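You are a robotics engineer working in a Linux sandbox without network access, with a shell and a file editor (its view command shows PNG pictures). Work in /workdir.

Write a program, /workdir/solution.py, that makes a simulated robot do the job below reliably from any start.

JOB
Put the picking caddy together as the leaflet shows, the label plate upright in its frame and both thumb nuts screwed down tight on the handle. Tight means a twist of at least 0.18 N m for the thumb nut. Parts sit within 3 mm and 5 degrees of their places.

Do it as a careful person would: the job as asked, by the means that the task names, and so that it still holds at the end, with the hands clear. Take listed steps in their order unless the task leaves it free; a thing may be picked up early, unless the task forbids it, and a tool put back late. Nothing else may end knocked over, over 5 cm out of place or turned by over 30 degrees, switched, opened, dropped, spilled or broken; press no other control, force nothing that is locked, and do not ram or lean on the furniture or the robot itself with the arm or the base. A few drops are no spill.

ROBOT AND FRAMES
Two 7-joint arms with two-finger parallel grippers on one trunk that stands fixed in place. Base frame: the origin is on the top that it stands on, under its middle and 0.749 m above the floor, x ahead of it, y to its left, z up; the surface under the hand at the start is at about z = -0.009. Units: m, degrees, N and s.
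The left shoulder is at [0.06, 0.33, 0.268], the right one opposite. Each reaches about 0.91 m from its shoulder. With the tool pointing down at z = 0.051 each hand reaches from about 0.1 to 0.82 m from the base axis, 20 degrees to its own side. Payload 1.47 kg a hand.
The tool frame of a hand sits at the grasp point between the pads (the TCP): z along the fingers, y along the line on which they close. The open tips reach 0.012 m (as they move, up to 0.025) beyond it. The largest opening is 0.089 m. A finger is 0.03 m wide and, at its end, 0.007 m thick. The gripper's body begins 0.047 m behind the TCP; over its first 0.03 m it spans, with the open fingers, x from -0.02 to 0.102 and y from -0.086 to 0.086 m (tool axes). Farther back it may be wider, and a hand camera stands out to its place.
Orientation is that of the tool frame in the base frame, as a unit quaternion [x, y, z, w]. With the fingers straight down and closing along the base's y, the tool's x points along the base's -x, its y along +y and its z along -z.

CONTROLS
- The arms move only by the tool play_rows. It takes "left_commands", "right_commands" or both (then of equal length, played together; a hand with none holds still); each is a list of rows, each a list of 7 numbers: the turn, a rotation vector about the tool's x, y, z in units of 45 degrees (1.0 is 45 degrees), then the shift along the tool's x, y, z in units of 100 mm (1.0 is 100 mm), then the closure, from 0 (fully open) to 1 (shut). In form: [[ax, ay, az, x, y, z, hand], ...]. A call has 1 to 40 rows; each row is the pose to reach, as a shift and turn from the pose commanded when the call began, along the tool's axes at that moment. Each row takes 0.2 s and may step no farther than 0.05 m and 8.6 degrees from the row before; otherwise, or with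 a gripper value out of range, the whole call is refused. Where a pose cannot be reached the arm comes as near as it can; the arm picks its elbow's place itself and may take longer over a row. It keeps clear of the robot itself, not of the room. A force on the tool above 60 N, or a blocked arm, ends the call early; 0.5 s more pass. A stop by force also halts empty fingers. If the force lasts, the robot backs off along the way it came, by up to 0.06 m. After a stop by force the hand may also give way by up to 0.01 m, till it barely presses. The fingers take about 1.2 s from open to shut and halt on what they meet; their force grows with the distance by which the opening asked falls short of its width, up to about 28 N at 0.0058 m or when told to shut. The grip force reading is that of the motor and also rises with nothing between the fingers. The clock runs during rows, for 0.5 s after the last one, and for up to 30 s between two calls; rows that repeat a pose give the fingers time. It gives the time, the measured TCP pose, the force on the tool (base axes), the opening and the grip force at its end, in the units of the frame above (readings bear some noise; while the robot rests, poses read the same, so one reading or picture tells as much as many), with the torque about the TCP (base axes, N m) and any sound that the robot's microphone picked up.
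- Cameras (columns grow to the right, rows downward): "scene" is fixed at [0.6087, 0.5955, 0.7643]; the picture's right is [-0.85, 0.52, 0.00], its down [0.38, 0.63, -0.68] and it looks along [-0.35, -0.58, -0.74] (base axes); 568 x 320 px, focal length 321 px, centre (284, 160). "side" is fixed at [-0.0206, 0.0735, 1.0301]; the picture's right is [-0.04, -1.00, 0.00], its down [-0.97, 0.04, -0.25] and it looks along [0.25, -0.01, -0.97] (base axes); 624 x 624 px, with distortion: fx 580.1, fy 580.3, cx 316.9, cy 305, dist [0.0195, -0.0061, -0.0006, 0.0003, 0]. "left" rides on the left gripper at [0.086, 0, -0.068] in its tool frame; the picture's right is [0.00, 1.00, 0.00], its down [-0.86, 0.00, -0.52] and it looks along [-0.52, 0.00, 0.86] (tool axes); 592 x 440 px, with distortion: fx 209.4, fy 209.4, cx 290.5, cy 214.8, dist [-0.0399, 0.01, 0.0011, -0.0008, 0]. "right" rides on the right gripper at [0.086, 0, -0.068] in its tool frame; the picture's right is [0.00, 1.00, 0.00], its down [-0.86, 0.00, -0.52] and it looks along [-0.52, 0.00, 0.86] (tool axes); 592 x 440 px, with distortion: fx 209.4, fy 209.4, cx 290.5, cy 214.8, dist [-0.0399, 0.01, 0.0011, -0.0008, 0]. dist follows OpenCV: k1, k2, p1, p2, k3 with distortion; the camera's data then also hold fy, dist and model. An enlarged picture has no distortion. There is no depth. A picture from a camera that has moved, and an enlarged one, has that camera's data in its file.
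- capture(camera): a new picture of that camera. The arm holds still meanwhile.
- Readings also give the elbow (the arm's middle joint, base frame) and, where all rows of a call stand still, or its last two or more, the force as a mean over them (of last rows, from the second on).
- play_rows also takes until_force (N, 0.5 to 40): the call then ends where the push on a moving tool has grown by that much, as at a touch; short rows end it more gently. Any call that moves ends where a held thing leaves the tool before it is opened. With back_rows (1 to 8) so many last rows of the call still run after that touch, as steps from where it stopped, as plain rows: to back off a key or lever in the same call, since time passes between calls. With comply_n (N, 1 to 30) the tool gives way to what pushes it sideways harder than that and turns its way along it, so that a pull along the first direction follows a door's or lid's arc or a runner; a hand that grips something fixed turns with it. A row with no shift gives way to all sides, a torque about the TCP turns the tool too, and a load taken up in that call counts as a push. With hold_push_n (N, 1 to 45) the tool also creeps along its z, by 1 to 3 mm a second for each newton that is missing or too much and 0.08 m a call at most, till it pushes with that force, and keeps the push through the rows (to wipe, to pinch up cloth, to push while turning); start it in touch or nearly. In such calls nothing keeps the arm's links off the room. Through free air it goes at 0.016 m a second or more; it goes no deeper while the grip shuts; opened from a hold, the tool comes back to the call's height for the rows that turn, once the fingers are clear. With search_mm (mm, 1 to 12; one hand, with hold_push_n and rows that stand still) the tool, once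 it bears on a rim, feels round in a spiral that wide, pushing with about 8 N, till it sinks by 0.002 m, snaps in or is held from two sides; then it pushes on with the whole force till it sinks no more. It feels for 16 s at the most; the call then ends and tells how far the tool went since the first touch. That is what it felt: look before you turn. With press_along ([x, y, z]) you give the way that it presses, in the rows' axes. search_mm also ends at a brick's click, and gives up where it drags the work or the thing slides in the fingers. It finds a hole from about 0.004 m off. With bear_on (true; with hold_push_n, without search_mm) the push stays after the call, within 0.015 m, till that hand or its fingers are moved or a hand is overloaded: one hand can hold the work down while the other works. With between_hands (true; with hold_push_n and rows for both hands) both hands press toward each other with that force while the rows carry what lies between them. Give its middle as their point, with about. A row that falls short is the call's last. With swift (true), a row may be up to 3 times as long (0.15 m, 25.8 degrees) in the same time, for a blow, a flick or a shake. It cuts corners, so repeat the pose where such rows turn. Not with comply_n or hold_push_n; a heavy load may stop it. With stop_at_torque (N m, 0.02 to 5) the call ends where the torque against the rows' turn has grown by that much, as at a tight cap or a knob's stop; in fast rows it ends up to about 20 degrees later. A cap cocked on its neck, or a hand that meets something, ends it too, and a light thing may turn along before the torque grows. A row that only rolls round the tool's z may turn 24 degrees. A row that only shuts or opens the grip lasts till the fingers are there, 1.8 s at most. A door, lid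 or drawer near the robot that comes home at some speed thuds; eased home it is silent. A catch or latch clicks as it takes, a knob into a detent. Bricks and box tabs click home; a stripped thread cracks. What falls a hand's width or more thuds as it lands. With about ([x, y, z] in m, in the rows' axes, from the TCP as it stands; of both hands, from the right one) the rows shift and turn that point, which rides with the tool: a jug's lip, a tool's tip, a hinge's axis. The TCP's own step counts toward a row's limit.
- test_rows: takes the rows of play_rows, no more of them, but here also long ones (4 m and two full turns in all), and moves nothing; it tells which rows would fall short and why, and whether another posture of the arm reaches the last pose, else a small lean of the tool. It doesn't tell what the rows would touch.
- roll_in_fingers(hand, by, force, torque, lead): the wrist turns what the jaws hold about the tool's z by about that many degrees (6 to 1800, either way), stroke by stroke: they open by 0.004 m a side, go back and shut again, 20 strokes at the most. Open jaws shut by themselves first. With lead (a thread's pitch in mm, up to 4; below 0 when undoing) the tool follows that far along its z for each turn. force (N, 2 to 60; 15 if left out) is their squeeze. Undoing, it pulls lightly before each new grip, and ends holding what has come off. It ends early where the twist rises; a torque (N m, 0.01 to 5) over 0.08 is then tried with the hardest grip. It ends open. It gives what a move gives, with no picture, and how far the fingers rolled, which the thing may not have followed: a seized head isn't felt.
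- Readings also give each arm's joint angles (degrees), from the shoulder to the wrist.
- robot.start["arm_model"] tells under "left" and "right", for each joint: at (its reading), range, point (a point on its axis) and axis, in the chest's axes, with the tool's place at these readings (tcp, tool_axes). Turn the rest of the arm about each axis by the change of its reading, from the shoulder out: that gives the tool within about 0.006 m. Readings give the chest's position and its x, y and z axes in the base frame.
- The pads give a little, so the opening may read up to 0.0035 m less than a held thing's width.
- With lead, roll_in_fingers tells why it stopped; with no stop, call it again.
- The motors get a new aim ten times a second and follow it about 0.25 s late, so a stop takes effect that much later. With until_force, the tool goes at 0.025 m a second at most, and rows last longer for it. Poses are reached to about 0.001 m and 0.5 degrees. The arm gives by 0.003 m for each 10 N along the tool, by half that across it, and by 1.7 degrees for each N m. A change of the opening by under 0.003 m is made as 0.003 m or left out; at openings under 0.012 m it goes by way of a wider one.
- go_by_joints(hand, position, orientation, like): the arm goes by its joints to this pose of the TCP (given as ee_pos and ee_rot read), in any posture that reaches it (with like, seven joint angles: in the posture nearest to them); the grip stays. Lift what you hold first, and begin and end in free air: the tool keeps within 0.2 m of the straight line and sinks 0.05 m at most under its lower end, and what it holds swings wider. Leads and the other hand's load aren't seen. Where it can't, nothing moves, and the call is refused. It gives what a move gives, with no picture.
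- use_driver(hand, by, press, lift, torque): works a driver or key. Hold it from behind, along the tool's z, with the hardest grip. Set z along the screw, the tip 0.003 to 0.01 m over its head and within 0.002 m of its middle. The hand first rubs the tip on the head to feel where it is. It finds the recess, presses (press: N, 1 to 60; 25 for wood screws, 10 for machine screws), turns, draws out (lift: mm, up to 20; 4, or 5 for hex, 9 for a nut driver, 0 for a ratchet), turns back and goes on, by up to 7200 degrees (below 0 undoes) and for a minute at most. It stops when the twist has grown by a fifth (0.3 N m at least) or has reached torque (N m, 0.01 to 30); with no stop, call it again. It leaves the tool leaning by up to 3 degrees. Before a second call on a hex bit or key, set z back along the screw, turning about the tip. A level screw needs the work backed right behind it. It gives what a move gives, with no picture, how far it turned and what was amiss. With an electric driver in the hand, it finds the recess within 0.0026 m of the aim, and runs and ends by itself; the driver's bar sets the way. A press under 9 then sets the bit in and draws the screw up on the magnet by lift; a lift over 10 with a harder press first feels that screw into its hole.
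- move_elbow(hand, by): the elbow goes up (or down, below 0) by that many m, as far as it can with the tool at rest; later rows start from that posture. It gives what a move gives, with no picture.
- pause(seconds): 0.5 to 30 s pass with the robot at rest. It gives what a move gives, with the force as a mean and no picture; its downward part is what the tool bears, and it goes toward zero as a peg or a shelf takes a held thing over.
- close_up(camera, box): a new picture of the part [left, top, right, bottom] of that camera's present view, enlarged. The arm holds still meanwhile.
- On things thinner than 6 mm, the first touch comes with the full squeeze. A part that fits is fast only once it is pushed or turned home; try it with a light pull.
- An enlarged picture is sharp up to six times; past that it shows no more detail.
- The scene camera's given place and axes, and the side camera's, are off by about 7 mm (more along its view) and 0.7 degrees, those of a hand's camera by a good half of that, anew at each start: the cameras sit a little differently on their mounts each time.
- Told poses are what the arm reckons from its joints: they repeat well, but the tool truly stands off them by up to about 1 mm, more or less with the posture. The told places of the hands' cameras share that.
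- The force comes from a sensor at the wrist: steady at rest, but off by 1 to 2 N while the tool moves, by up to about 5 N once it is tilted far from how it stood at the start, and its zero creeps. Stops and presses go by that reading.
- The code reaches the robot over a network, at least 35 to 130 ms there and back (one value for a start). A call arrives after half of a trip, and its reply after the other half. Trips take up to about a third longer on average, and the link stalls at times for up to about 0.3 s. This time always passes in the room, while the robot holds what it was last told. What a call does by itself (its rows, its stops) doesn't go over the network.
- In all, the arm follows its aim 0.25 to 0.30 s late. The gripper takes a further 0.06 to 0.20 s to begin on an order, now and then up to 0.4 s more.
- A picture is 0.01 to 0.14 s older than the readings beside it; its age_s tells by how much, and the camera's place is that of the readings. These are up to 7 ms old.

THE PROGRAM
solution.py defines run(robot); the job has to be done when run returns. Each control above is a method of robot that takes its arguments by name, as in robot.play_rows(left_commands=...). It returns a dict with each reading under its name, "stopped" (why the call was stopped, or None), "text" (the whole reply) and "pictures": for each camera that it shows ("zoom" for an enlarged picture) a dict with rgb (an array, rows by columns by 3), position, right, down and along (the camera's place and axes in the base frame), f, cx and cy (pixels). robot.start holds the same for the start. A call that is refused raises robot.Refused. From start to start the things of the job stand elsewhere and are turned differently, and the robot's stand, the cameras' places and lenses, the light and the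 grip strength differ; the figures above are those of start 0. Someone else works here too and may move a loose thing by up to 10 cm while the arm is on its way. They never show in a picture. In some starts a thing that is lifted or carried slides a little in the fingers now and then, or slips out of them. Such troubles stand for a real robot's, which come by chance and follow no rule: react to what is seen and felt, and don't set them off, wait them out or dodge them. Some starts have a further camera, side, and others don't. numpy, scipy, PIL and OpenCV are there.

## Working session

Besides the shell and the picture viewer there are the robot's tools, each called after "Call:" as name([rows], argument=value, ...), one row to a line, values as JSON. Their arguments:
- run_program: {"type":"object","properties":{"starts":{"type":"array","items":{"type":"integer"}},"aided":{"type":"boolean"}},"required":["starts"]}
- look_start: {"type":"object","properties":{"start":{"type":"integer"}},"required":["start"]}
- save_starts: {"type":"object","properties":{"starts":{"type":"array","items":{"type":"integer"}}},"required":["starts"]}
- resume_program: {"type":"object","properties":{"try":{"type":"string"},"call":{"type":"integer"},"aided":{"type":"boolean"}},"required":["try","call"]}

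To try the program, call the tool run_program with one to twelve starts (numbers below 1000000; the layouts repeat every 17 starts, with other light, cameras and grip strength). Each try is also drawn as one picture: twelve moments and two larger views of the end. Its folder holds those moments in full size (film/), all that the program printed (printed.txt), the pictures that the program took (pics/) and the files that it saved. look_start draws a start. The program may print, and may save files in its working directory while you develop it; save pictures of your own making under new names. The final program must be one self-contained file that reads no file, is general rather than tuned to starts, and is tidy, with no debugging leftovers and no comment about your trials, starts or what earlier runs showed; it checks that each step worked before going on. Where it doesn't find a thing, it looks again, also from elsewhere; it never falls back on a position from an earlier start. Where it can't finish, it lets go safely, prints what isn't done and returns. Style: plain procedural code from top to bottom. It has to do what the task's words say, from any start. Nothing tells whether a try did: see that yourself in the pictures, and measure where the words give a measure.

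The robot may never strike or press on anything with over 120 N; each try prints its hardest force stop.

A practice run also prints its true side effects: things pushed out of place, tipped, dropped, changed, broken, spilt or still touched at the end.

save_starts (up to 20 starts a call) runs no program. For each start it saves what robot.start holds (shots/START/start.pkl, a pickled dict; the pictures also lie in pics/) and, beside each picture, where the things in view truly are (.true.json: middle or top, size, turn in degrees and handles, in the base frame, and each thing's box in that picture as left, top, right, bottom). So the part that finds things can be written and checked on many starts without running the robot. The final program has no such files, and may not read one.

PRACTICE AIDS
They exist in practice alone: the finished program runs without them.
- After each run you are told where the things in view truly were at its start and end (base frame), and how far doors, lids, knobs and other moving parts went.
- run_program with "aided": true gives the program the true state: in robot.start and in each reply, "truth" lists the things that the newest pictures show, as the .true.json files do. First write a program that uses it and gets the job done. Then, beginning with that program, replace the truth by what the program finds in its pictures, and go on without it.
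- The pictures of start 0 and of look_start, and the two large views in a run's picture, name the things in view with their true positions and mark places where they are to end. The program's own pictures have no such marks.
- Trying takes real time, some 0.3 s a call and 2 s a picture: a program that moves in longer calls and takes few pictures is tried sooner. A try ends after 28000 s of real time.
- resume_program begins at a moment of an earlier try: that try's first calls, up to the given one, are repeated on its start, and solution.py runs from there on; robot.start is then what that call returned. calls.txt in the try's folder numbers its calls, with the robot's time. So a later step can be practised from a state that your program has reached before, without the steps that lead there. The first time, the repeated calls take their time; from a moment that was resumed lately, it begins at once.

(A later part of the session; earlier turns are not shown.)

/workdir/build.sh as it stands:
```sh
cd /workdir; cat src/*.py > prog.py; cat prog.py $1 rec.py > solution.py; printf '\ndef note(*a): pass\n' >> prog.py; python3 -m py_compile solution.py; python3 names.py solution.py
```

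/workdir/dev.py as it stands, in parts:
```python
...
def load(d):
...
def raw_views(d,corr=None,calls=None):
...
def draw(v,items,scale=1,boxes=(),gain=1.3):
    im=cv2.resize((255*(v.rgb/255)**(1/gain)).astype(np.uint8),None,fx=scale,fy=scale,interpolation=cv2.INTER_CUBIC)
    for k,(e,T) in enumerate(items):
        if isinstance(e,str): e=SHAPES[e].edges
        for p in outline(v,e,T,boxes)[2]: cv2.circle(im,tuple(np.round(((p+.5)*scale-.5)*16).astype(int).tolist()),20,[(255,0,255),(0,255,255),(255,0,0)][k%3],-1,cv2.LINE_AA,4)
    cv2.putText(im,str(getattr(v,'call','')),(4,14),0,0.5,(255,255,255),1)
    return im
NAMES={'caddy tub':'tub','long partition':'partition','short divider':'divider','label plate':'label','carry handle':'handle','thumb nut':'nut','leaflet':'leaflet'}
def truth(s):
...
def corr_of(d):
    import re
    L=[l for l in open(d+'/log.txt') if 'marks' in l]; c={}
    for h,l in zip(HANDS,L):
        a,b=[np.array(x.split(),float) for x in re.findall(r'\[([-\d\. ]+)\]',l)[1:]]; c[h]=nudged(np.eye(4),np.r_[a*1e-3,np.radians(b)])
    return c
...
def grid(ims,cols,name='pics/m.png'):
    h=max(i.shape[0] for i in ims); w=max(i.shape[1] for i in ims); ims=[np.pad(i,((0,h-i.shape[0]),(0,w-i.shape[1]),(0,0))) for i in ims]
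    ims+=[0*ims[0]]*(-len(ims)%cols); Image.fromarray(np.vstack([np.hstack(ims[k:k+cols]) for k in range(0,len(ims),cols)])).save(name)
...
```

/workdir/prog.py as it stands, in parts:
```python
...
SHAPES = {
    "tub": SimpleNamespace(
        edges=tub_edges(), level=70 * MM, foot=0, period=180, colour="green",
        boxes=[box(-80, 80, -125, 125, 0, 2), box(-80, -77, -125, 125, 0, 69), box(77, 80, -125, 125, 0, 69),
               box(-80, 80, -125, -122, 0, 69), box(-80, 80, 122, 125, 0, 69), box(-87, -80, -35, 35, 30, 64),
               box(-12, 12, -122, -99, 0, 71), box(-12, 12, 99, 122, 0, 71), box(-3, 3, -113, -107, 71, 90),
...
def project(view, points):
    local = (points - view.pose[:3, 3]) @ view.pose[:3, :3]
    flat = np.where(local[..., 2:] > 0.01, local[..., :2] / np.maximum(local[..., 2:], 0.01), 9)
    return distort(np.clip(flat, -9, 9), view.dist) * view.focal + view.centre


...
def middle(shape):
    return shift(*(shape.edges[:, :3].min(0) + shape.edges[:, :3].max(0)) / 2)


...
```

```bash
cd /workdir && cat dev.py; cat t17.py; cat rec.py; cat mock.py; ls runs | tail -30; ls runs/017_start16 | head -20
```

```text
import sys,pickle,glob,os,time,importlib
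import numpy as np, cv2
from PIL import Image
os.system('sh /workdir/build.sh')
import prog; from prog import *
from orth import sheet
np.set_printoptions(suppress=True,linewidth=200,precision=4)
def load(d):
    start,log=pickle.load(open(d+'/rec.pkl','rb'))
    files=sorted((f for f in glob.glob(d+'/pics/*.png') if not os.path.basename(f).startswith('000_')),key=lambda f:int(os.path.basename(f).split('_')[0])); k=0
    for name,a,r in log:
        if isinstance(r,dict):
            for c,p in r['pictures'].items(): p['file']=files[k]; k+=1
    for c,p in start['pictures'].items():
        p['file']=d+'/pics/000_%s.png'%c
        if os.path.exists(p['file']): p['rgb']=np.array(Image.open(p['file']).convert('RGB'))
    return start,log
def pic(p):
    p=dict(p); p['rgb']=np.array(Image.open(p['file']).convert('RGB')); return p
def raw_views(d,corr=None,calls=None):
    start,log=load(d); job=SimpleNamespace(reading=start); out=[]
    for n,(name,a,r) in enumerate(log):
        if not isinstance(r,dict): continue
        if 'left_ee_pos' in r: job.reading=r
        for c,p in r['pictures'].items():
            h=a['camera']
            if calls is not None and n+1 not in calls: continue
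            v=make_view(pic(p),tool(job,h),job.reading[h+'_width'],np.eye(4) if corr is None else corr[h]); v.hand=h; v.call=n+1; v.truth=r.get('truth'); out.append(v)
    return out
def draw(v,items,scale=1,boxes=(),gain=1.3):
    im=cv2.resize((255*(v.rgb/255)**(1/gain)).astype(np.uint8),None,fx=scale,fy=scale,interpolation=cv2.INTER_CUBIC)
    for k,(e,T) in enumerate(items):
        if isinstance(e,str): e=SHAPES[e].edges
        for p in outline(v,e,T,boxes)[2]: cv2.circle(im,tuple(np.round(((p+.5)*scale-.5)*16).astype(int).tolist()),20,[(255,0,255),(0,255,255),(255,0,0)][k%3],-1,cv2.LINE_AA,4)
    cv2.putText(im,str(getattr(v,'call','')),(4,14),0,0.5,(255,255,255),1)
    return im
NAMES={'caddy tub':'tub','long partition':'partition','short divider':'divider','label plate':'label','carry handle':'handle','thumb nut':'nut','leaflet':'leaflet'}
def truth(s):
    import json; out={}
    for f in glob.glob('/workdir/shots/%d/pics/*.true.json'%(s%17)):
        for t in json.load(open(f))['things']:
            n=NAMES[t['name']]; T=shift(*t['centre'][:2],t['foot_top_z'][0])@turn(z=t['yaw'])
            if n=='tub': T=T@turn(z=90)@shift(0.0035)
            out[n,tuple(t['centre'])]=T
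    res={}
    for (n,_),T in out.items(): res.setdefault(n,[]).append(T)
    if 'tub' not in res: res['tub']=[res['partition'][0]@turn(z=90)@shift(-0.1,0.275,-0.005)]
    return res
def corr_of(d):
    import re
    L=[l for l in open(d+'/log.txt') if 'marks' in l]; c={}
    for h,l in zip(HANDS,L):
        a,b=[np.array(x.split(),float) for x in re.findall(r'\[([-\d\. ]+)\]',l)[1:]]; c[h]=nudged(np.eye(4),np.r_[a*1e-3,np.radians(b)])
    return c
def refits(d,kinds):
    N=[n for n in pickle.load(open(d+'/notes.pkl','rb')) if n[1]=='refit']; 
    V={v.call:v for v in raw_views(d,corr_of(d),{c for n in N if n[2] in kinds for c in range(n[0]-n[4]+1,n[0]+1)})}
    out=[]
    for k,n in enumerate(N):
        if n[2] in kinds: out.append(SimpleNamespace(call=n[0],kind=n[2],hand=n[3],views=[V[c] for c in range(n[0]-n[4]+1,n[0]+1) if c in V],before=n[5],pose=n[6],tub=n[7],boxes=n[8],prev=N[k-1][2],d=d))
    return out
def fits(d,kinds,lo=0,hi=1e9):
    N=[n for n in pickle.load(open(d+'/notes.pkl','rb')) if n[1]=='refit' and n[2] in kinds and lo<=n[0]<=hi]
    V={v.call:v for v in raw_views(d,corr_of(d),{c for n in N for c in range(n[0]-n[4]+1,n[0]+1)})}
    return [SimpleNamespace(call=n[0],kind=n[2],held=n[3],views=[V[c] for c in range(n[0]-n[4]+1,n[0]+1) if c in V],before=n[5],pose=n[6],tub=n[7],boxes=n[8],play=n[9],pivot=n[10],d=d) for n in N]
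def grid(ims,cols,name='pics/m.png'):
    h=max(i.shape[0] for i in ims); w=max(i.shape[1] for i in ims); ims=[np.pad(i,((0,h-i.shape[0]),(0,w-i.shape[1]),(0,0))) for i in ims]
    ims+=[0*ims[0]]*(-len(ims)%cols); Image.fromarray(np.vstack([np.hstack(ims[k:k+cols]) for k in range(0,len(ims),cols)])).save(name)
def fits(d,kinds,lo=0,hi=1e9):
    N=[n for n in pickle.load(open(d+'/notes.pkl','rb')) if n[1]=='refit' and n[2] in kinds and lo<=n[0]<=hi]
    C=lambda n: range(n[0]-n[4]+1,n[0]+1) if isinstance(n[4],int) else n[4]
    V={v.call:v for v in raw_views(d,corr_of(d),{c for n in N for c in C(n)})}
    return [SimpleNamespace(call=n[0],kind=n[2],held=n[3],views=[V[c] for c in C(n) if c in V],before=n[5],pose=n[6],tub=n[7],boxes=n[8],play=n[9],pivot=n[10],d=d) for n in N]
def job_from_truth(s,seated=('partition','divider','label','handle')):
    T=truth(s); start=pickle.load(open('/workdir/shots/%d/start.pkl'%(s%17),'rb'))
    if T['tub'][0][0,0]<0: T['tub'][0]=T['tub'][0]@turn(z=180)
    job=SimpleNamespace(reading=start,parked=set(),fixtures=list(STAND),table=T['handle'][0][2,3],held=None,things=[SimpleNamespace(kind=k,shape=SHAPES[k],pose=p,lost=False,hand=None,seated=False,measured=True,tried=[]) for k in T for p in T[k]])
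    job.tub=[t for t in job.things if t.kind=='tub'][0]; job.fixtures+=moved(shift(z=job.table),[box(-999,999,-999,999,-99,-2)])
    for t in job.things:
        if t.shape.foot:
            length, width = (30, 25) if t.kind == "divider" else (25, 19)
            job.fixtures += moved(t.pose, [box(-length, length, s * 3, s * width, -5, 15) for s in (-1, 1)])
    for k,seat in SEATS:
        if k in seated:
            t=[t for t in job.things if t.kind==k and not t.seated]
            if t: t[0].pose=job.tub.pose@seat; t[0].seated=True
    return job
from dev import *
TN={v:k for k,v in NAMES.items()}
def cases(pat):
    for d in sorted(glob.glob('runs/'+pat)):
        N=pickle.load(open(d+'/notes.pkl','rb')); _,log=load(d)
        for n in N:
            if n[1]!='search': continue
            C=[k+1 for k,(nm,a,r) in enumerate(log[:n[0]]) if nm=='close_up'][-n[3]:]
            tr={tuple(t['centre']):t for c in C for t in log[c-1][2].get('truth') or [] if t['name']==TN[n[2]]}
            known=[b[0][:3,3] for b in n[6]]
            tr=[t for t in tr.values() if min(np.linalg.norm(t['centre']-k) for k in known)>0.005]
            yield SimpleNamespace(d=d,call=n[0],kind=n[2],C=C,point=n[4],boxes=n[6],truth=tr[0] if tr else None)
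if __name__=='__main__':
  ims=[]
  for c in list(cases('016*'))+list(cases('014_start6')):
    if c.kind=='nut' and c.call>481: continue
    V=raw_views(c.d,corr_of(c.d),c.C); sh=SHAPES[c.kind]; t0=time.time(); prog.CANDIDATES.clear()
    L=find_fallen(sh,V,c.point,0.15,c.boxes); t1=time.time(); R=[]
    for p,s in zip(L,prog.CANDIDATES):
        q,sup=fit(sh.edges,p,V,leeway(5,5,5,8,8,8),c.boxes,pivot=middle(sh)); R.append((sup*colour_share(sh,q,V,c.boxes),sup,s,np.linalg.norm((q@middle(sh))[:3,3]-c.truth['centre'])*1e3 if c.truth else -1,q))
    print(c.d[5:],c.call,c.kind,c.truth and c.truth['tilt'],'%.0f+%.0fs'%(t1-t0,time.time()-t1),' | '.join('%.2f %.2f %.2f e%.0f'%r[:4] for r in R[:5]),flush=True)
    ims.append(draw(V[0],[(c.kind,max(R,key=lambda r:r[0]*r[2])[4])],0.6,c.boxes))
  grid(ims,4)


NOTES = []
def note(*a): pass
_run = run
def run(robot):
    import pickle, sys, traceback
    log = []
    def strip(r):
        r = dict(r); r['pictures'] = {k: {a: b for a, b in v.items() if a != 'rgb'} for k, v in r['pictures'].items()}; return r
    class Rec:
        start = robot.start; Refused = robot.Refused
        def __getattr__(self, name):
            def call(**k):
                try: r = getattr(robot, name)(**k)
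                except robot.Refused as e:
                    log.append((name, k, str(e))); raise
                log.append((name, k, strip(r))); return r
            return call
    class Out:
        f = open('log.txt', 'w'); new = True
        def write(self, s):
            if self.new: self.f.write('[%d] ' % len(log))
            self.f.write(s); self.new = s.endswith('\n')
        def flush(self): self.f.flush()
    global note
    def note(*a): NOTES.append((len(log),) + a); return len(log)
    old, sys.stdout = sys.stdout, Out()
    try: _run(Rec())
    except Exception: print(traceback.format_exc()[-900:].rstrip() + ' CRASH')
    finally:
        sys.stdout.flush(); sys.stdout = old
        pickle.dump(NOTES, open('notes.pkl', 'wb'))
        pickle.dump((strip(robot.start), log), open('rec.pkl', 'wb'))
        print(''.join(open('log.txt').readlines()[-1:])[:100])
"""kinematic smoke test: python3 mock.py start [kind-to-drop]"""
from dev import *
import prog as P
S=int(sys.argv[1]); DROP=sys.argv[2:] 
T=truth(S); start=pickle.load(open('shots/%d/start.pkl'%(S%17),'rb'))
for k,n in (('divider',4),('nut',2),('handle',1),('label',1),('partition',1),('leaflet',1)): assert len(T.get(k,[]))==n,('truth lacks',k)
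if T['tub'][0][0,0]<0: T['tub'][0]=T['tub'][0]@turn(z=180)
W=[SimpleNamespace(kind=k,pose=p,hands={}) for k in T for p in T[k]]; table=T['handle'][0][2,3]; rng=np.random.default_rng(S)
class R:
    class Refused(Exception): pass
    def __init__(s):
        s.start=start; j=SimpleNamespace(reading=start); s.p={h:tool(j,h) for h in HANDS}; s.w=dict.fromkeys(HANDS,WIDEST); s.n=0; s.pics=0; s.rows=0
    def read(s,stop=None):
        s.n+=1; r=dict(start,stopped=stop,text='',pictures={})
        for h in HANDS: r[h+'_ee_pos']=s.p[h][:3,3].tolist(); r[h+'_ee_rot']=Rotation.from_matrix(s.p[h][:3,:3]).as_quat().tolist(); r[h+'_width']=s.w[h]
        return r
    def play_rows(s,**k):
        h='left' if 'left_commands' in k else 'right'; rows=k[h+'_commands']; p0=s.p[h]; assert 0<len(rows)<=40; s.rows+=len(rows)
        for r in rows:
            p=p0@shift(*np.array(r[3:6])/10)@turn(*np.array(r[:3])*45); d,a=apart(p,s.p[h]); assert d<.05 and a<8.6 and 0<=r[6]<=1; s.p[h]=p
            if r[6]==1 and not any(h in w.hands for w in W):
                s.w[h]=0
                for w in W:
                    for q in ([w.pose@turn(z=y) for y in range(0,360,SHAPES[w.kind].period)] if w.kind not in('tub','leaflet') and apart(w.pose,p)[0]<.15 else []):
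                        for g in grasps(SHAPES[w.kind]):
                            d,a=apart(q@g.pose,p)
                            if d<.002 and a<2: w.hands[h]=inv(p)@w.pose; s.w[h]=g.width; w.t=0
            elif r[6]<1:
                s.w[h]=(1-r[6])*WIDEST
                for w in W: w.hands.pop(h,None)
            for w in W:
                if h in w.hands:
                    w.pose=p@w.hands[h]; w.t+=1
                    if w.kind in DROP and w.t==10:
                        DROP.remove(w.kind); w.hands={}; s.w[h]=0
                        w.pose=shift(*placed(T['tub'][0],[rng.uniform(-.05,.15),rng.choice([-.42,-.2]),0])[:2],table)@turn(z=rng.uniform(0,360))@{'nut':np.eye(4),'handle':shift(z=.013)@turn(x=95),'partition':shift(z=.007)@turn(x=90)}.get(w.kind,shift(z=.0015)@turn(x=90))
                        return s.read('the held thing left the tool')
                    for z in [table]+[(T['tub'][0]@seat)[2,3] for kk,seat in SEATS if kk==w.kind and apart(w.pose,T['tub'][0]@seat)[0]<.02]:
                        if 'until_force' in k and w.pose[2,3]<z: return s.read('as much as was asked')
        return s.read()
    def test_rows(s,**k):
        h='left' if 'left_commands' in k else 'right'; s.n+=1; assert len(k[h+'_commands'])<=40
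        ok=all(0.17<to_polar(h,s.p[h]@shift(*np.array(r[3:6])/10)@turn(*np.array(r[:3])*45)@shift(z=-.25))[0]<0.7 for r in k[h+'_commands'])
        return dict(text='every row is in reach' if ok else 'no')
    def move_elbow(s,**k): return s.read()
    def roll_in_fingers(s,hand,**k):
        s.w[hand]=.04
        for w in W: w.hands={}
        return s.read('the twist at the wrist rose to the torque asked for')
    def capture(s,camera,box=None):
        s.pics+=1; c=s.p[camera]@MOUNT; p=dict(start['pictures'][camera],position=c[:3,3],right=c[:3,0],down=c[:3,1],along=c[:3,2])
        if box: assert 0<=box[0]<box[2]<=592 and 0<=box[1]<box[3]<=440
        return dict(pictures={camera:p,'zoom':p})
    close_up=capture
P.calibrate=lambda v: np.eye(4)
P.find=lambda shape,views,low,high,table,boxes,count=1,taken=(): [w.pose.copy() for w in W if SHAPES[w.kind] is shape][:count]
def nearest(thing):
    return min((w.pose@turn(z=y) for w in W if w.kind==thing.kind for y in range(0,360,thing.shape.period)),key=lambda p:np.dot(apart(p,thing.pose),[1,1e-4]))
_bf=P.best_fit
def bf(job,thing,views,*a,**k):
    if rng.random()<.1: q=thing.pose; _bf(job,thing,views,*a,**k); thing.pose=q
    if not views: print('NO VIEWS',thing.kind)
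    p=nearest(thing)
    if apart(p,thing.pose)[0]<.01: thing.pose=p; return True
P.best_fit=bf
if hasattr(P,'find_fallen'): P.find_fallen=lambda shape,views,point,spread,boxes,taken: [w.pose for w in W if SHAPES[w.kind] is shape and all(apart(w.pose,t)[0]>.01 for t in taken)]; P.ranked=lambda shape,poses,*a: [(.6,p) for p in poses]
t0=time.time(); r=R(); P.run(r); print('calls',r.n,'pics',r.pics,'rows',r.rows,'cpu',round(time.time()-t0))
013_start0
014_start0
014_start13
014_start14
014_start15
014_start16
014_start3
014_start5
014_start6
014_start8
014_start9
015_start9
016_start13
016_start14
016_start18
016_start19
016_start21
016_start24
016_start3
016_start5
016_start6
016_start9
017_start0
017_start10
017_start15
017_start16
017_start18
017_start2
017_start8
017_start9
calls.txt
film
film.png
log.txt
notes.pkl
pics
printed.txt
rec.pkl
solution.py
```

View /workdir/start0/pics/000_side.png

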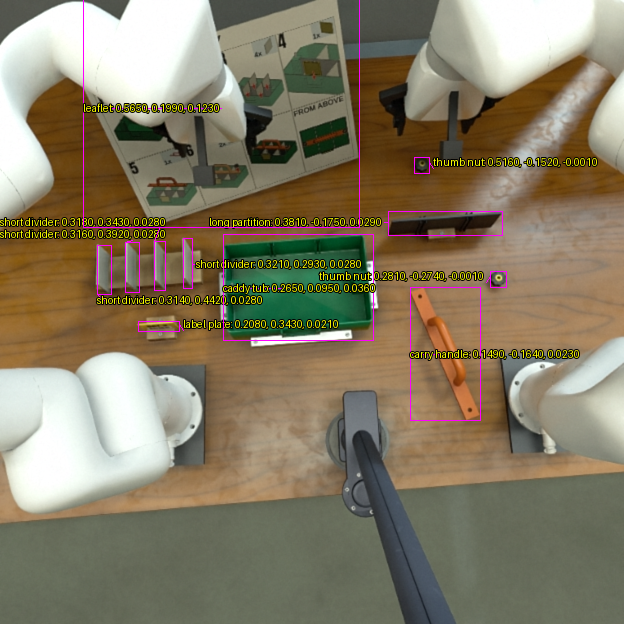

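```bash
cd /workdir && grep -n "label" runs/017_start16/log.txt | head -5; awk -F'[][]' '$2>=640 && $2<=940' runs/017_start16/log.txt | cut -c1-260 | head -70
```

```text
9:[65] found label [ 0.2253  0.2707 -0.0009] 96.2 
109:[614]  plan label right seat3.6 [  0.62  74.62   0.06 201.55  -0.     0.  ] [  0.38  65.8    0.09 209.56   0.    -0.  ] 1 0.003 [ 0.  0. 50.]
110:[621]   refit label  2 [ 0.3 -0.4 -0.5] [ 0.   0.  -0.9] 0.73 0.9
113:[626] SETBACK label it slipped out of the fingers
132:[889]  plan label left hand12.0 [ 0.27  4.85  0.03 90.49  0.26 -0.53] [  0.6  -59.86   0.22 149.86 -45.14   0.  ] 1 0.061 [ 0.  0. 25.]
[655]   search [ 0.19  0.23 -0.01] 3 [0.52, 0.51, 0.49]
[667]   verify [0.329 0.348 0.013] [0.01 1.   0.  ] 4 [0.27, 0.26]
[672]    play  5.1 0.5 [0.4, 0.2, -0.8] 0.0885 []
[688]   search [ 0.15  0.25 -0.01] 3 [0.5, 0.42, 0.42]
[700]   verify [0.333 0.303 0.012] [ 0. -1. -0.] 4 [0.29, 0.27]
[712]   search [ 0.15  0.   -0.01] 4 [0.31, 0.26, 0.25]
[724]   verify [0.314 0.22  0.043] [ 0.07 -0.98 -0.17] 4 [0.03, 0.02]
[736]   search [ 0.45  0.25 -0.01] 4 [0.57, 0.56, 0.55]
[748]   verify [0.329 0.348 0.013] [ 0.   -1.    0.01] 4 [0.29, 0.24]
[761]   search [ 0.15  0.5  -0.01] 4 [0.35, 0.34, 0.34]
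[773]   verify [0.326 0.37  0.014] [-0.09  0.99  0.05] 4 [0.2, 0.16]
[785]   search [ 0.45  0.   -0.01] 4 [0.35, 0.24, 0.23]
[797]   verify [0.351 0.209 0.03 ] [-0.66 -0.68  0.33] 4 [0.07, 0.05]
[809]   search [ 0.45  0.5  -0.01] 4 [0.48, 0.46, 0.46]
[821]   verify [0.328 0.353 0.013] [ 0.01  1.   -0.  ] 4 [0.35, 0.33]
[858]   search [ 0.15 -0.25 -0.01] 3 [0.27, 0.26, 0.23]
[870]   verify [ 0.263 -0.107  0.03 ] [-0.91 -0.24 -0.33] 4 [0.08, 0.05]
[885]   search [ 0.15  0.75 -0.01] 4 [0.11, 0.1, 0.1]
[889]  plan label left hand12.0 [ 0.27  4.85  0.03 90.49  0.26 -0.53] [  0.6  -59.86   0.22 149.86 -45.14   0.  ] 1 0.061 [ 0.  0. 25.]
[896]   refit label  2 [ 1.6 -2.6 -1.9] [0.  0.  1.5] 0.32 0.89
[898]   gripped 0.0603 [-5.7, -0.4, -0.4] [-0.2 -1.  -0.7]
[900]    play stopped in row 2 (left hand): the force on the tool passed its limit at 74 N (the readings are from after the stop); the commanded pose is now the measured one 572.0 45.3 [2.0, 0.1, -0.5] 0.06 []
[900] SETBACK label stopped in row 2 (left hand): the force on the tool passed its limit at 74 N (the readings are from after the stop); the commanded pose is now the measured one
[901]  plan label left hand11.4 [ 0.27  4.27  0.03 91.57  0.26 -0.39] [  0.6  -60.61   0.22 185.61 -36.78 -25.75] 0 0.061 [ 0.  0. 25.]
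[903]    play stopped in row 2 (left hand): the force on the tool passed its limit at 104 N (the readings are from after the stop); the commanded pose is now the measured one 573.7 53.6 [2.9, -1.8, -0.6] 0.06 []
[903] SETBACK label stopped in row 2 (left hand): the force on the tool passed its limit at 104 N (the readings are from after the stop); the commanded pose is now the measured one
[904]  plan label left hand11.5 [ 0.27  4.31  0.03 91.12  0.32  0.02] [  0.32 -21.34   0.22 111.34 -44.9   -0.  ] 0 0.061 [ 0.  0. 25.]
[906]    play stopped in row 2 (left hand): the force on the tool passed its limit at 74 N (the readings are from after the stop); the commanded pose is now the measured one 239.0 45.6 [-0.8, -1.1, 1.9] 0.06 []
[906] SETBACK label stopped in row 2 (left hand): the force on the tool passed its limit at 74 N (the readings are from after the stop); the commanded pose is now the measured one
[907]  plan label left hand12.5 [ 0.27  4.31  0.03 91.12  0.39  0.26] [  0.6  -61.4    0.22 169.29 -21.57 -52.91] 0 0.061 [ 0.  0. 25.]
[909]    play stopped in row 2 (left hand): the force on the tool passed its limit at 72 N (the readings are from after the stop); the commanded pose is now the measured one 576.8 58.8 [1.6, -1.4, -0.4] 0.06 []
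[909] SETBACK label stopped in row 2 (left hand): the force on the tool passed its limit at 72 N (the readings are from after the stop); the commanded pose is now the measured one
[910]  plan label left hand15.9 [ 0.27  4.31  0.03 91.12  0.39  0.26] [  0.6  -59.88   0.22 149.88 -44.9   -0.  ] 0 0.061 [ 0.  0. 25.]
[912]    play stopped in row 2 (left hand): the force on the tool passed its limit at 77 N (the readings are from after the stop); the commanded pose is now the measured one 571.7 45.5 [1.5, 0.0, -0.6] 0.06 []
[912] SETBACK label stopped in row 2 (left hand): the force on the tool passed its limit at 77 N (the readings are from after the stop); the commanded pose is now the measured one
[913]  plan label left hand16.4 [ 0.27  4.31  0.03 91.12  0.31  0.34] [  0.6  -60.61   0.22 185.61 -36.78 -25.75] 0 0.061 [ 0.  0. 25.]
[915]    play stopped in row 2 (left hand): the force on the tool passed its limit at 72 N (the readings are from after the stop); the commanded pose is now the measured one 573.7 53.8 [-0.4, -1.3, 2.6] 0.06 []
[915] SETBACK label stopped in row 2 (left hand): the force on the tool passed its limit at 72 N (the readings are from after the stop); the commanded pose is now the measured one
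[916]  plan label left hand16.5 [ 0.27  4.33  0.03 91.1   0.39  0.42] [  0.32 -21.34   0.22 111.34 -44.9   -0.  ] 0 0.061 [ 0.  0. 25.]
[918]    play stopped in row 2 (left hand): the force on the tool passed its limit at 95 N (the readings are from after the stop); the commanded pose is now the measured one 238.7 45.6 [1.8, -3.0, 0.4] 0.06 []
[918] SETBACK label stopped in row 2 (left hand): the force on the tool passed its limit at 95 N (the readings are from after the stop); the commanded pose is now the measured one
[919]  plan label left hand17.5 [ 0.27  4.35  0.03 91.08  0.38  0.59] [  0.6  -61.4    0.22 169.29 -21.57 -52.91] 0 0.061 [ 0.  0. 25.]
[921]    play stopped in row 2 (left hand): the force on the tool passed its limit at 77 N (the readings are from after the stop); the commanded pose is now the measured one 576.9 59.2 [-0.7, -0.4, -3.8] 0.06 []
[921] SETBACK label stopped in row 2 (left hand): the force on the tool passed its limit at 77 N (the readings are from after the stop); the commanded pose is now the measured one
[922]  plan label left hand20.9 [ 0.27  4.35  0.03 91.08  0.37  0.75] [  0.6  -59.88   0.22 149.88 -44.9   -0.  ] 0 0.061 [ 0.  0. 25.]
[924]    play stopped in row 2 (left hand): the force on the tool passed its limit at 97 N (the readings are from after the stop); the commanded pose is now the measured one 571.8 45.5 [3.1, -1.3, -3.5] 0.06 []
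[924] SETBACK label stopped in row 2 (left hand): the force on the tool passed its limit at 97 N (the readings are from after the stop); the commanded pose is now the measured one
[925]  plan label left hand21.4 [ 0.27  4.35  0.03 91.08  0.29  0.82] [  0.6  -60.61   0.22 185.61 -36.78 -25.75] 0 0.061 [ 0.  0. 25.]
[927]    play stopped in row 2 (left hand): the force on the tool passed its limit at 74 N (the readings are from after the stop); the commanded pose is now the measured one 573.5 53.8 [2.2, -1.5, -4.3] 0.06 []
[927] SETBACK label stopped in row 2 (left hand): the force on the tool passed its limit at 74 N (the readings are from after the stop); the commanded pose is now the measured one
[928]  plan label left hand21.5 [ 0.27  4.35  0.03 91.08  0.29  0.82] [  0.32 -21.34   0.22 111.34 -44.9   -0.  ] 0 0.061 [ 0.  0. 25.]
[930]    play stopped in row 2 (left hand): the force on the tool passed its limit at 92 N (the readings are from after the stop); the commanded pose is now the measured one 238.1 45.6 [1.5, -0.2, 0.1] 0.06 []
[930] SETBACK label stopped in row 2 (left hand): the force on the tool passed its limit at 92 N (the readings are from after the stop); the commanded pose is now the measured one
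[931]  plan label left hand22.5 [ 0.27  4.37  0.03 91.06  0.36  0.91] [  0.6  -61.4    0.22 169.29 -21.57 -52.91] 0 0.061 [ 0.  0. 25.]
[933]    play stopped in row 2 (left hand): the force on the tool passed its limit at 98 N (the readings are from after the stop); the commanded pose is now the measured one 576.7 59.4 [1.1, -0.5, -6.2] 0.06 []
[933] SETBACK label stopped in row 2 (left hand): the force on the tool passed its limit at 98 N (the readings are from after the stop); the commanded pose is now the measured one
[933] FAILED label
[933] END 4
```

```bash
cd /workdir && cat > t18.py <<'E'
from dev import *
TN={v:k for k,v in NAMES.items()}
def cases(pat,what='search'):
    for d in sorted(glob.glob('runs/'+pat)):
        N=pickle.load(open(d+'/notes.pkl','rb')); _,log=load(d); prev=None; group=0
        for n in N:
            if n[1]=='refit': prev=None
            if n[1]!=what: continue
            C=n[3]; first=prev is None; prev=n
            if first: group=n[0]
            boxes=n[6] if what=='search' else n[4]
            tr={tuple(t['centre']):t for c in C for t in log[c-1][2].get('truth') or [] if t['name']==TN[n[2]]}
            known=[b[0][:3,3] for b in boxes]
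            tr=[t for t in tr.values() if min(np.linalg.norm(t['centre']-k) for k in known)>0.005]
            if what=='search': yield SimpleNamespace(d=d,call=n[0],kind=n[2],C=C,point=n[4],table=n[5],boxes=boxes,tub=n[7],taken=n[8],likely=n[9],truth=tr[0] if tr else None,first=first,group=group)
            else: yield SimpleNamespace(d=d,call=n[0],kind=n[2],C=C,boxes=boxes,likely=n[5],truth=tr[0] if tr else None,first=first)
if __name__=='__main__':
    for c in cases('017*'):
        if c.first:
            e=np.linalg.norm((c.likely[0][1]@middle(SHAPES[c.kind]))[:3,3]-c.truth['centre'])*1e3 if c.truth and c.likely else -1
            print(c.d[5:],c.call,c.kind,len(c.C),c.point[:2].round(2),c.truth and (c.truth['centre'],c.truth['tilt']),'%.2f e%.0f'%(c.likely[0][0] if c.likely else 0,e))
E
OMP_NUM_THREADS=1 python3 t18.py
```

```text
017_start0 162 divider 4 [0.32 0.34] ([0.395, 0.287, -0.008], 90) 0.75 e1
017_start0 265 divider 4 [0.36 0.14] ([0.407, 0.185, 0.002], 81) 0.74 e2
017_start0 435 label 4 [0.23 0.32] ([0.245, 0.404, -0.008], 90) 0.69 e1
017_start0 1070 label 4 [0.25 0.4 ] ([0.245, 0.404, -0.008], 90) 0.62 e1
017_start0 1138 handle 4 [ 0.16 -0.15] ([0.146, -0.158, 0.023], 0) 0.55 e4
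017_start0 1214 nut 4 [ 0.28 -0.21] ([0.28, -0.272, -0.001], 0) 0.42 e156
017_start0 1375 nut 4 [ 0.52 -0.15] ([0.28, -0.272, -0.001], 0) 0.00 e330
017_start0 1443 nut 4 [ 0.32 -0.23] ([0.326, -0.255, -0.001], 0) 0.82 e187
017_start10 96 partition 4 [ 0.4  -0.22] ([0.404, -0.272, 0.029], 0) 0.58 e1
017_start10 177 divider 4 [0.4  0.17] ([0.217, 0.169, -0.008], 90) 0.76 e280
017_start10 238 divider 4 [0.32 0.28] ([0.217, 0.169, -0.008], 90) 0.79 e289
017_start10 569 divider 4 [0.29 0.22] ([0.323, 0.203, 0.012], 90) 0.81 e0
017_start10 757 label 4 [0.15 0.11] ([0.14, 0.203, -0.008], 90) 0.70 e1
017_start10 2130 handle 4 [ 0.33 -0.29] ([0.33, -0.321, 0.022], 0) 0.61 e3
017_start10 2302 nut 4 [ 0.26 -0.24] ([0.266, -0.262, -0.002], 180) 0.73 e148
017_start10 3028 nut 4 [ 0.54 -0.18] ([0.665, -0.383, -0.002], 0) 0.00 e501
017_start15 105 partition 4 [0.25 0.18] ([0.287, 0.15, 0.064], 22) 0.61 e2
017_start15 213 divider 4 [0.34 0.39] ([0.295, 0.432, 0.031], 1) 0.69 e255
017_start15 307 divider 4 [0.32 0.44] ([0.29, 0.481, 0.031], 0) 0.59 e1
017_start15 396 divider 4 [0.28 0.53] ([0.295, 0.432, 0.031], 1) 0.53 e1
017_start15 438 divider 4 [0.21 0.22] ([0.204, 0.259, 0.003], 83) 0.80 e99
017_start15 801 label 4 [0.25 0.43] ([0.22, 0.44, 0.006], 116) 0.75 e1
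017_start15 843 label 4 [0.39 0.11] ([0.404, 0.206, -0.005], 90) 0.70 e2
017_start16 96 partition 4 [ 0.42 -0.21] ([0.424, -0.241, 0.033], 0) 0.60 e1
017_start16 237 divider 4 [0.36 0.27] ([0.46, 0.336, 0.031], 90) 0.74 e281
017_start16 401 divider 4 [0.46 0.34] ([0.46, 0.337, 0.031], 90) 0.73 e229
017_start16 541 divider 4 [0.33 0.38] ([0.384, 0.425, 0.007], 90) 0.75 e0
017_start16 655 label 3 [0.19 0.23] ([0.157, 0.289, -0.004], 90) 0.52 e184
017_start18 191 divider 4 [0.16 0.13] ([-0.014, 0.234, -0.008], 90) 0.56 e1
017_start18 642 divider 4 [0.35 0.34] ([0.196, 0.371, 0.022], 167) 0.66 e1
017_start18 803 label 4 [0.22 0.34] ([0.214, 0.339, 0.021], 4) 0.48 e2
017_start18 1188 label 4 [0.23 0.33] ([0.275, 0.342, 0.003], 63) 0.60 e2
017_start18 1926 handle 4 [ 0.29 -0.12] ([0.225, -0.199, 0.001], 95) 0.64 e4
017_start18 2057 nut 4 [ 0.27 -0.06] ([0.235, -0.102, -0.001], 0) 0.66 e9
017_start18 2145 nut 4 [0.13 0.02] ([0.145, -0.073, -0.001], 0) 0.67 e9
017_start18 2192 nut 4 [ 0.15 -0.07] ([0.112, -0.072, 0.004], 90) 0.41 e187
017_start2 131 divider 4 [0.46 0.45] ([0.418, 0.473, 0.028], 3) 0.83 e212
017_start2 224 divider 4 [0.29 0.25] ([0.088, 0.261, 0.023], 179) 0.60 e1
017_start2 1142 label 4 [0.27 0.5 ] ([0.313, 0.549, 0.021], 1) 0.54 e126
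017_start2 1240 handle 4 [ 0.22 -0.09] ([0.195, -0.11, 0.023], 0) 0.53 e4
017_start2 1316 nut 4 [0.44 0.07] ([0.531, 0.055, -0.001], 180) 0.49 e113
017_start2 1514 nut 4 [0.49 0.04] ([0.48, -0.07, -0.001], 180) 0.55 e81
017_start8 162 divider 4 [0.32 0.3 ] ([0.336, 0.308, 0.036], 0) 0.80 e208
017_start8 256 divider 4 [0.36 0.3 ] ([0.329, 0.406, 0.051], 10) 0.80 e304
017_start8 320 divider 4 [0.33 0.41] ([0.329, 0.406, 0.051], 10) 0.81 e202
017_start8 384 divider 4 [0.33 0.41] ([0.329, 0.404, 0.051], 13) 0.78 e199
017_start8 448 divider 4 [0.33 0.41] ([0.329, 0.404, 0.051], 14) 0.82 e215
017_start8 512 divider 4 [0.33 0.4 ] ([0.329, 0.404, 0.051], 14) 0.79 e216
017_start8 637 divider 4 [0.26 0.27] ([0.29, 0.28, 0.015], 88) 0.82 e157
017_start8 905 label 4 [0.18 0.06] ([0.16, 0.079, 0.024], 0) 0.68 e1
017_start8 984 handle 4 [ 0.33 -0.03] ([0.358, -0.149, 0.01], 95) 0.55 e6
017_start8 1145 nut 4 [ 0.07 -0.14] None 0.60 e-1
017_start8 1461 nut 3 [ 0.14 -0.18] None 0.64 e-1
017_start9 133 divider 4 [0.43 0.07] ([0.458, 0.152, -0.002], 90) 0.82 e226
017_start9 288 divider 4 [0.41 0.12] ([0.512, 0.144, -0.002], 90) 0.80 e1
017_start9 390 divider 4 [0.37 0.23] ([0.392, 0.254, 0.033], 0) 0.61 e1
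017_start9 459 label 4 [0.17 0.  ] ([0.151, 0.101, -0.002], 90) 0.79 e1
017_start9 566 handle 4 [ 0.47 -0.44] ([0.464, -0.436, 0.028], 0) 0.54 e3
017_start9 639 nut 4 [ 0.29 -0.31] ([0.377, -0.286, 0.004], 0) 0.71 e255
```

```bash
cd /workdir && cat > t19.py <<'E'
from t18 import *
want={('017_start10',177),('017_start15',213),('017_start15',438),('017_start16',655),('017_start2',1142),('017_start8',256),('017_start9',133),('017_start2',131),('017_start8',637)}
ims=[]
for c in cases('017*'):
    if (c.d[5:],c.call) in want:
        V=raw_views(c.d,corr_of(c.d),c.C[:1]); im=draw(V[0],[(c.kind,p) for m,p in c.likely[:3]],0.8,c.boxes)
        cv2.circle(im,tuple((project(V[0],np.array(c.truth['centre']))*0.8).astype(int).tolist()),6,(0,255,0),1); ims.append(im)
        print(c.d,c.call,[(round(m,2),(p@middle(SHAPES[c.kind]))[:3,3].round(3)) for m,p in c.likely[:4]])
grid(ims,3)
E
OMP_NUM_THREADS=1 python3 t19.py
```

```text
runs/017_start10 177 [(np.float64(0.76), array([0.495, 0.194, 0.009])), (np.float64(0.74), array([0.497, 0.194, 0.004])), (np.float64(0.69), array([ 0.217,  0.169, -0.008])), (np.float64(0.69), array([ 0.217,  0.169, -0.008]))]
runs/017_start15 213 [(np.float64(0.69), array([0.471, 0.248, 0.013])), (np.float64(0.68), array([0.469, 0.258, 0.013])), (np.float64(0.66), array([0.477, 0.207, 0.013])), (np.float64(0.64), array([0.474, 0.241, 0.008]))]
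runs/017_start15 438 [(np.float64(0.8), array([0.294, 0.228, 0.029])), (np.float64(0.75), array([0.205, 0.259, 0.002])), (np.float64(0.68), array([0.204, 0.259, 0.003])), (np.float64(0.5), array([0.199, 0.258, 0.003]))]
runs/017_start16 655 [(np.float64(0.52), array([0.33 , 0.349, 0.013])), (np.float64(0.51), array([0.339, 0.253, 0.013])), (np.float64(0.49), array([0.334, 0.303, 0.013])), (np.float64(0.43), array([0.334, 0.303, 0.009]))]
runs/017_start2 131 [(np.float64(0.83), array([ 0.541,  0.303, -0.003])), (np.float64(0.73), array([0.419, 0.473, 0.028])), (np.float64(0.22), array([0.438, 0.311, 0.052])), (np.float64(0.22), array([0.434, 0.291, 0.047]))]
runs/017_start2 1142 [(np.float64(0.54), array([0.429, 0.594, 0.008])), (np.float64(0.53), array([0.424, 0.545, 0.01 ])), (np.float64(0.52), array([0.424, 0.549, 0.01 ])), (np.float64(0.51), array([0.419, 0.499, 0.01 ]))]
runs/017_start8 256 [(np.float64(0.8), array([0.441, 0.127, 0.012])), (np.float64(0.8), array([0.329, 0.407, 0.051])), (np.float64(0.78), array([0.442, 0.114, 0.011])), (np.float64(0.48), array([0.439, 0.292, 0.013]))]
runs/017_start8 637 [(np.float64(0.82), array([0.437, 0.226, 0.017])), (np.float64(0.81), array([0.438, 0.171, 0.017])), (np.float64(0.79), array([0.289, 0.28 , 0.015])), (np.float64(0.79), array([0.289, 0.28 , 0.015]))]
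runs/017_start9 133 [(np.float64(0.82), array([ 0.567, -0.045,  0.018])), (np.float64(0.81), array([ 0.458,  0.152, -0.002])), (np.float64(0.81), array([ 0.458,  0.152, -0.002])), (np.float64(0.81), array([0.591, 0.032, 0.018]))]
```

View /workdir/pics/m.png

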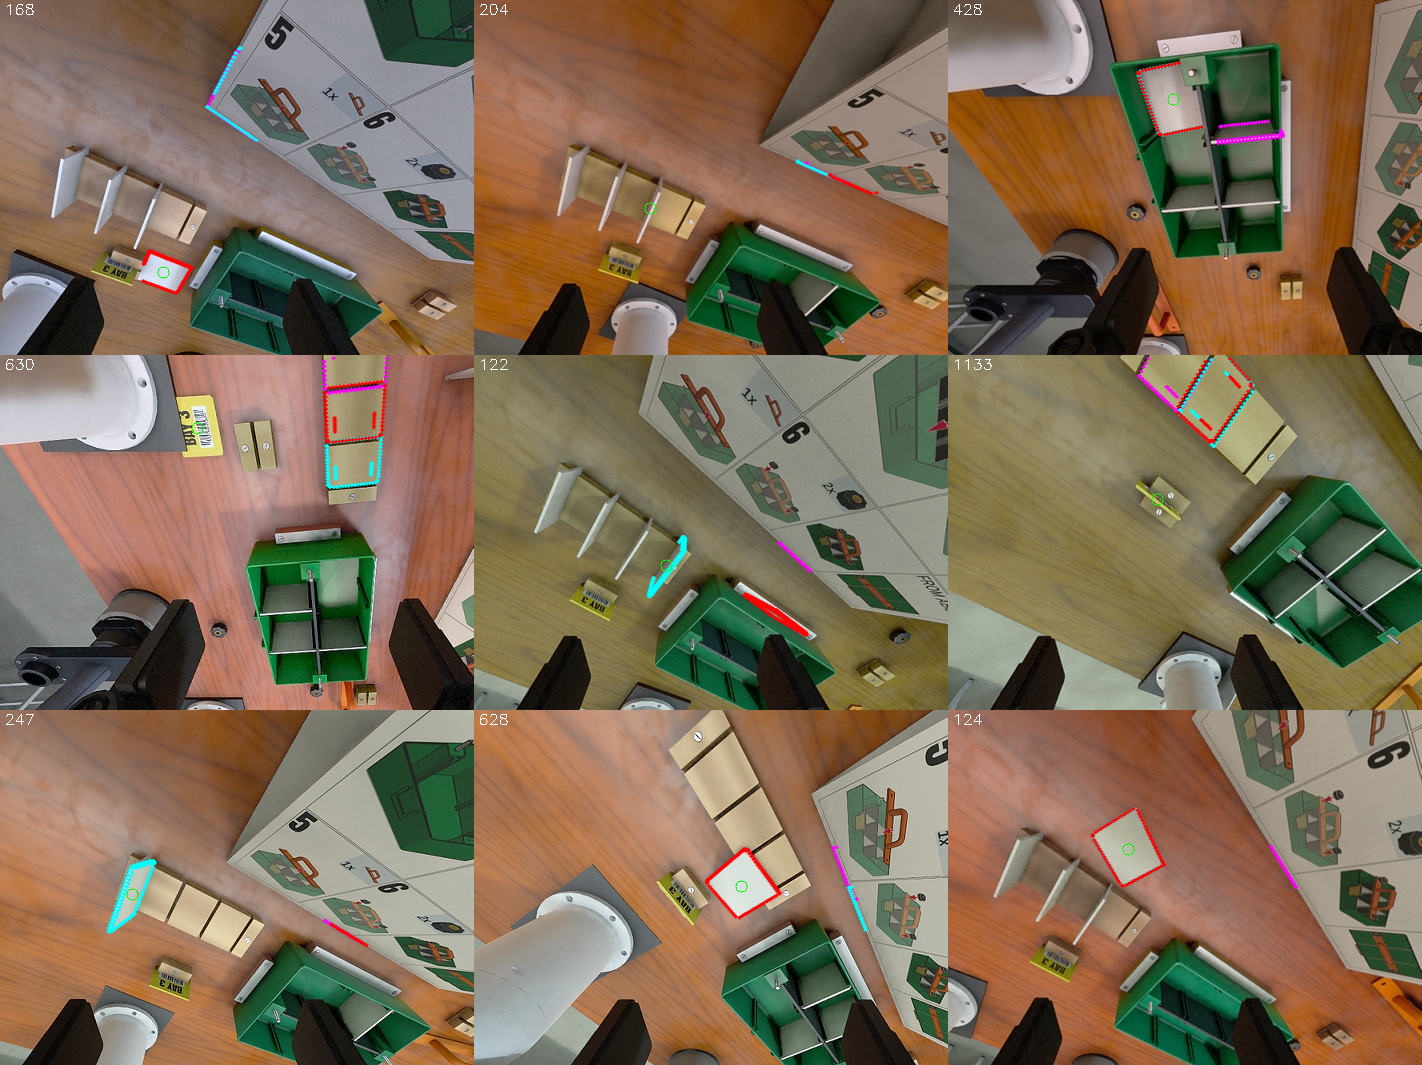

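```bash
cd /workdir && cat > t19.py <<'E'
from t18 import *
ims=[]
for d in ('runs/017_start10','runs/017_start2','runs/017_start18','runs/017_start9'):
    _,log=load(d); best={}
    for k,(nm,a,r) in enumerate(log):
        if nm!='close_up' or not isinstance(r,dict): continue
        p=r['pictures']['zoom']
        for t in r.get('truth') or []:
            if t['name']=='thumb nut' and t['centre'][2]<0.02:
                v=np.array(t['centre'])-p['position']; z=v@p['along']; u=p['f']*(v@p['right'])/z+p['cx']; w=p['f']*(v@p['down'])/z+p['cy']
                if 30<u<560 and 30<w<410: best.setdefault(t['tilt'],[]).append((p['f']/z,k+1,u,w,p['file']))
    for tilt,L in best.items():
        if tilt==0 and 'start9' not in d: continue
        for s,k,u,w,f in sorted(L)[::-1][:7]:
            im=np.array(Image.open(f).convert('RGB')); n=int(s*0.05)
            im=cv2.resize(cv2.getRectSubPix(im,(n,n),(u,w)),(200,200),interpolation=cv2.INTER_CUBIC); im=(255*(im/255)**0.6).astype(np.uint8); cv2.putText(im,'%s %d t%d'%(d[14:],k,tilt),(2,12),0,0.45,(255,255,255)); ims.append(im)
        ims+=[0*ims[0]]*(-len(ims)%7)
grid(ims,7)
E
OMP_NUM_THREADS=1 python3 t19.py
```

```text
(no output)
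```

View /workdir/pics/m.png

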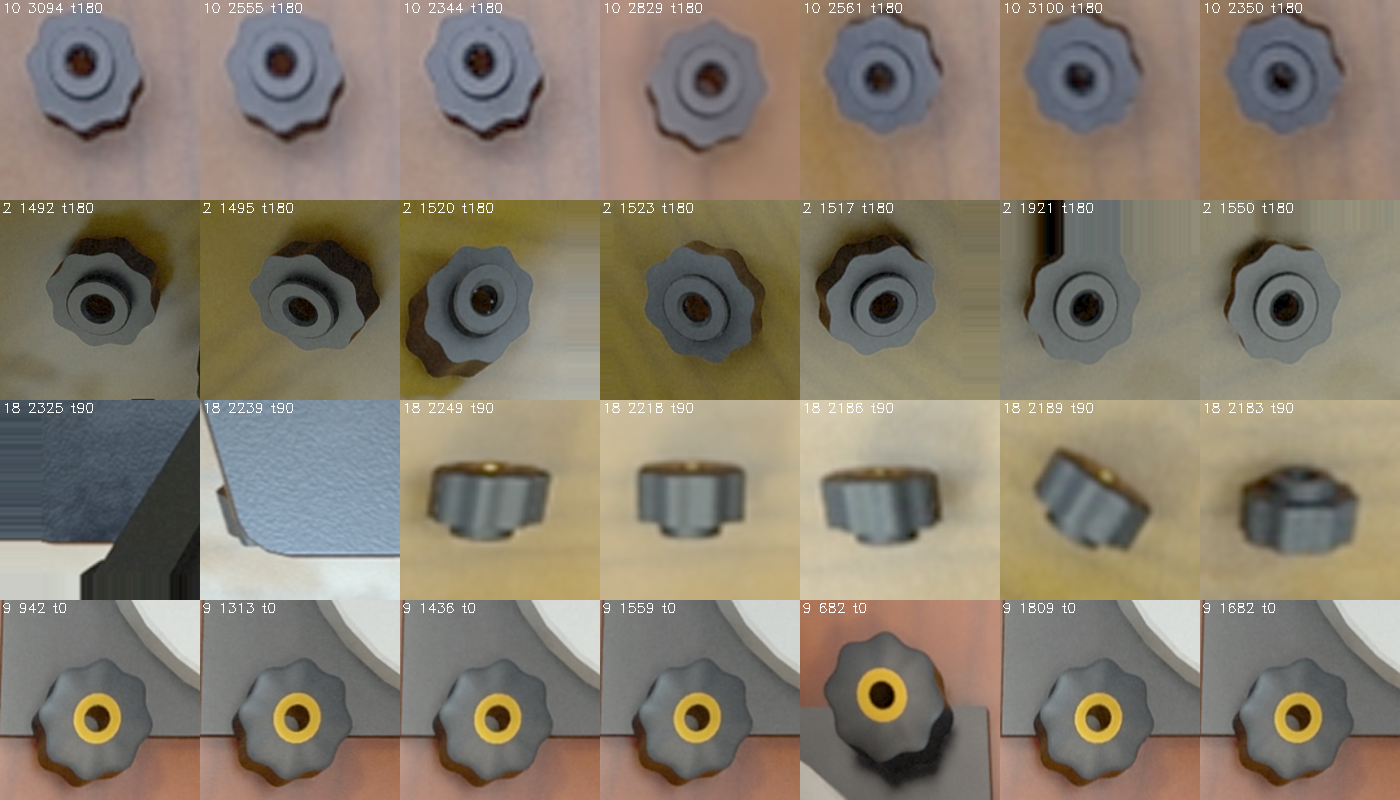

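```bash
cd /workdir && for d in runs/00[6-9]* runs/01[0-6]*; do if [ -f $d/log.txt ]; then awk -v d=$d '/ plan /{k=$3; n++} /left the tool/{print d, k, "lift#" n, $0}' $d/log.txt | cut -c1-110; fi; done; ls runs | cut -c1-3 | uniq -c | tr '\n' ' '
```

```text
runs/009_start2 divider lift#2 [82]    play stopped in row 5 (left hand): the held thing left the tool; the co
runs/009_start2 divider lift#5 [144]    play stopped in row 5 (left hand): the held thing left the tool; the c
runs/011_start1 partition lift#1 [55]    play stopped in row 15 (right hand): the held thing left the tool; th
runs/011_start11 partition lift#1 [55]    play stopped in row 10 (right hand): the held thing left the tool; t
runs/011_start2 label lift#6 [150]    play stopped in row 22 (left hand): the held thing left the tool; the co
runs/011_start2 nut lift#10 [237]    play stopped in row 14 (left hand): the held thing left the tool; the com
runs/014_start13 partition lift#2 [108]    play stopped in row 5 (left hand): the held thing left the tool; th
runs/014_start13 divider lift#6 [211]    play stopped in row 5 (left hand): the held thing left the tool; the 
runs/014_start13 divider lift#10 [301]    play stopped in row 5 (left hand): the held thing left the tool; the
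runs/014_start13 divider lift#16 [434]    play stopped in row 24 (left hand): the held thing left the tool; th
runs/014_start14 divider lift#17 [445]    play stopped in row 4 (left hand): the held thing left the tool; the
runs/014_start5 divider lift#7 [226]    play stopped in row 4 (left hand): the held thing left the tool; the c
runs/016_start14 partition lift#1 [82]    play stopped in row 4 (right hand): the held thing left the tool; th
runs/016_start19 divider lift#4 [180]    play stopped in row 5 (left hand): the held thing left the tool; the 
runs/016_start21 divider lift#3 [149]    play stopped in row 4 (left hand): the held thing left the tool; the 
runs/016_start21 divider lift#6 [236]    play stopped in row 6 (left hand): the held thing left the tool; the 
runs/016_start24 label lift#6 [238]    play stopped in row 38 (left hand): the held thing left the tool; the c
runs/016_start5 partition lift#1 [82]    play stopped in row 14 (right hand): the held thing left the tool; th
      1 002       1 003       1 004       1 005       1 006       1 007      12 008       1 009      12 011       1 013      10 014       1 015      10 016       8 017 
```

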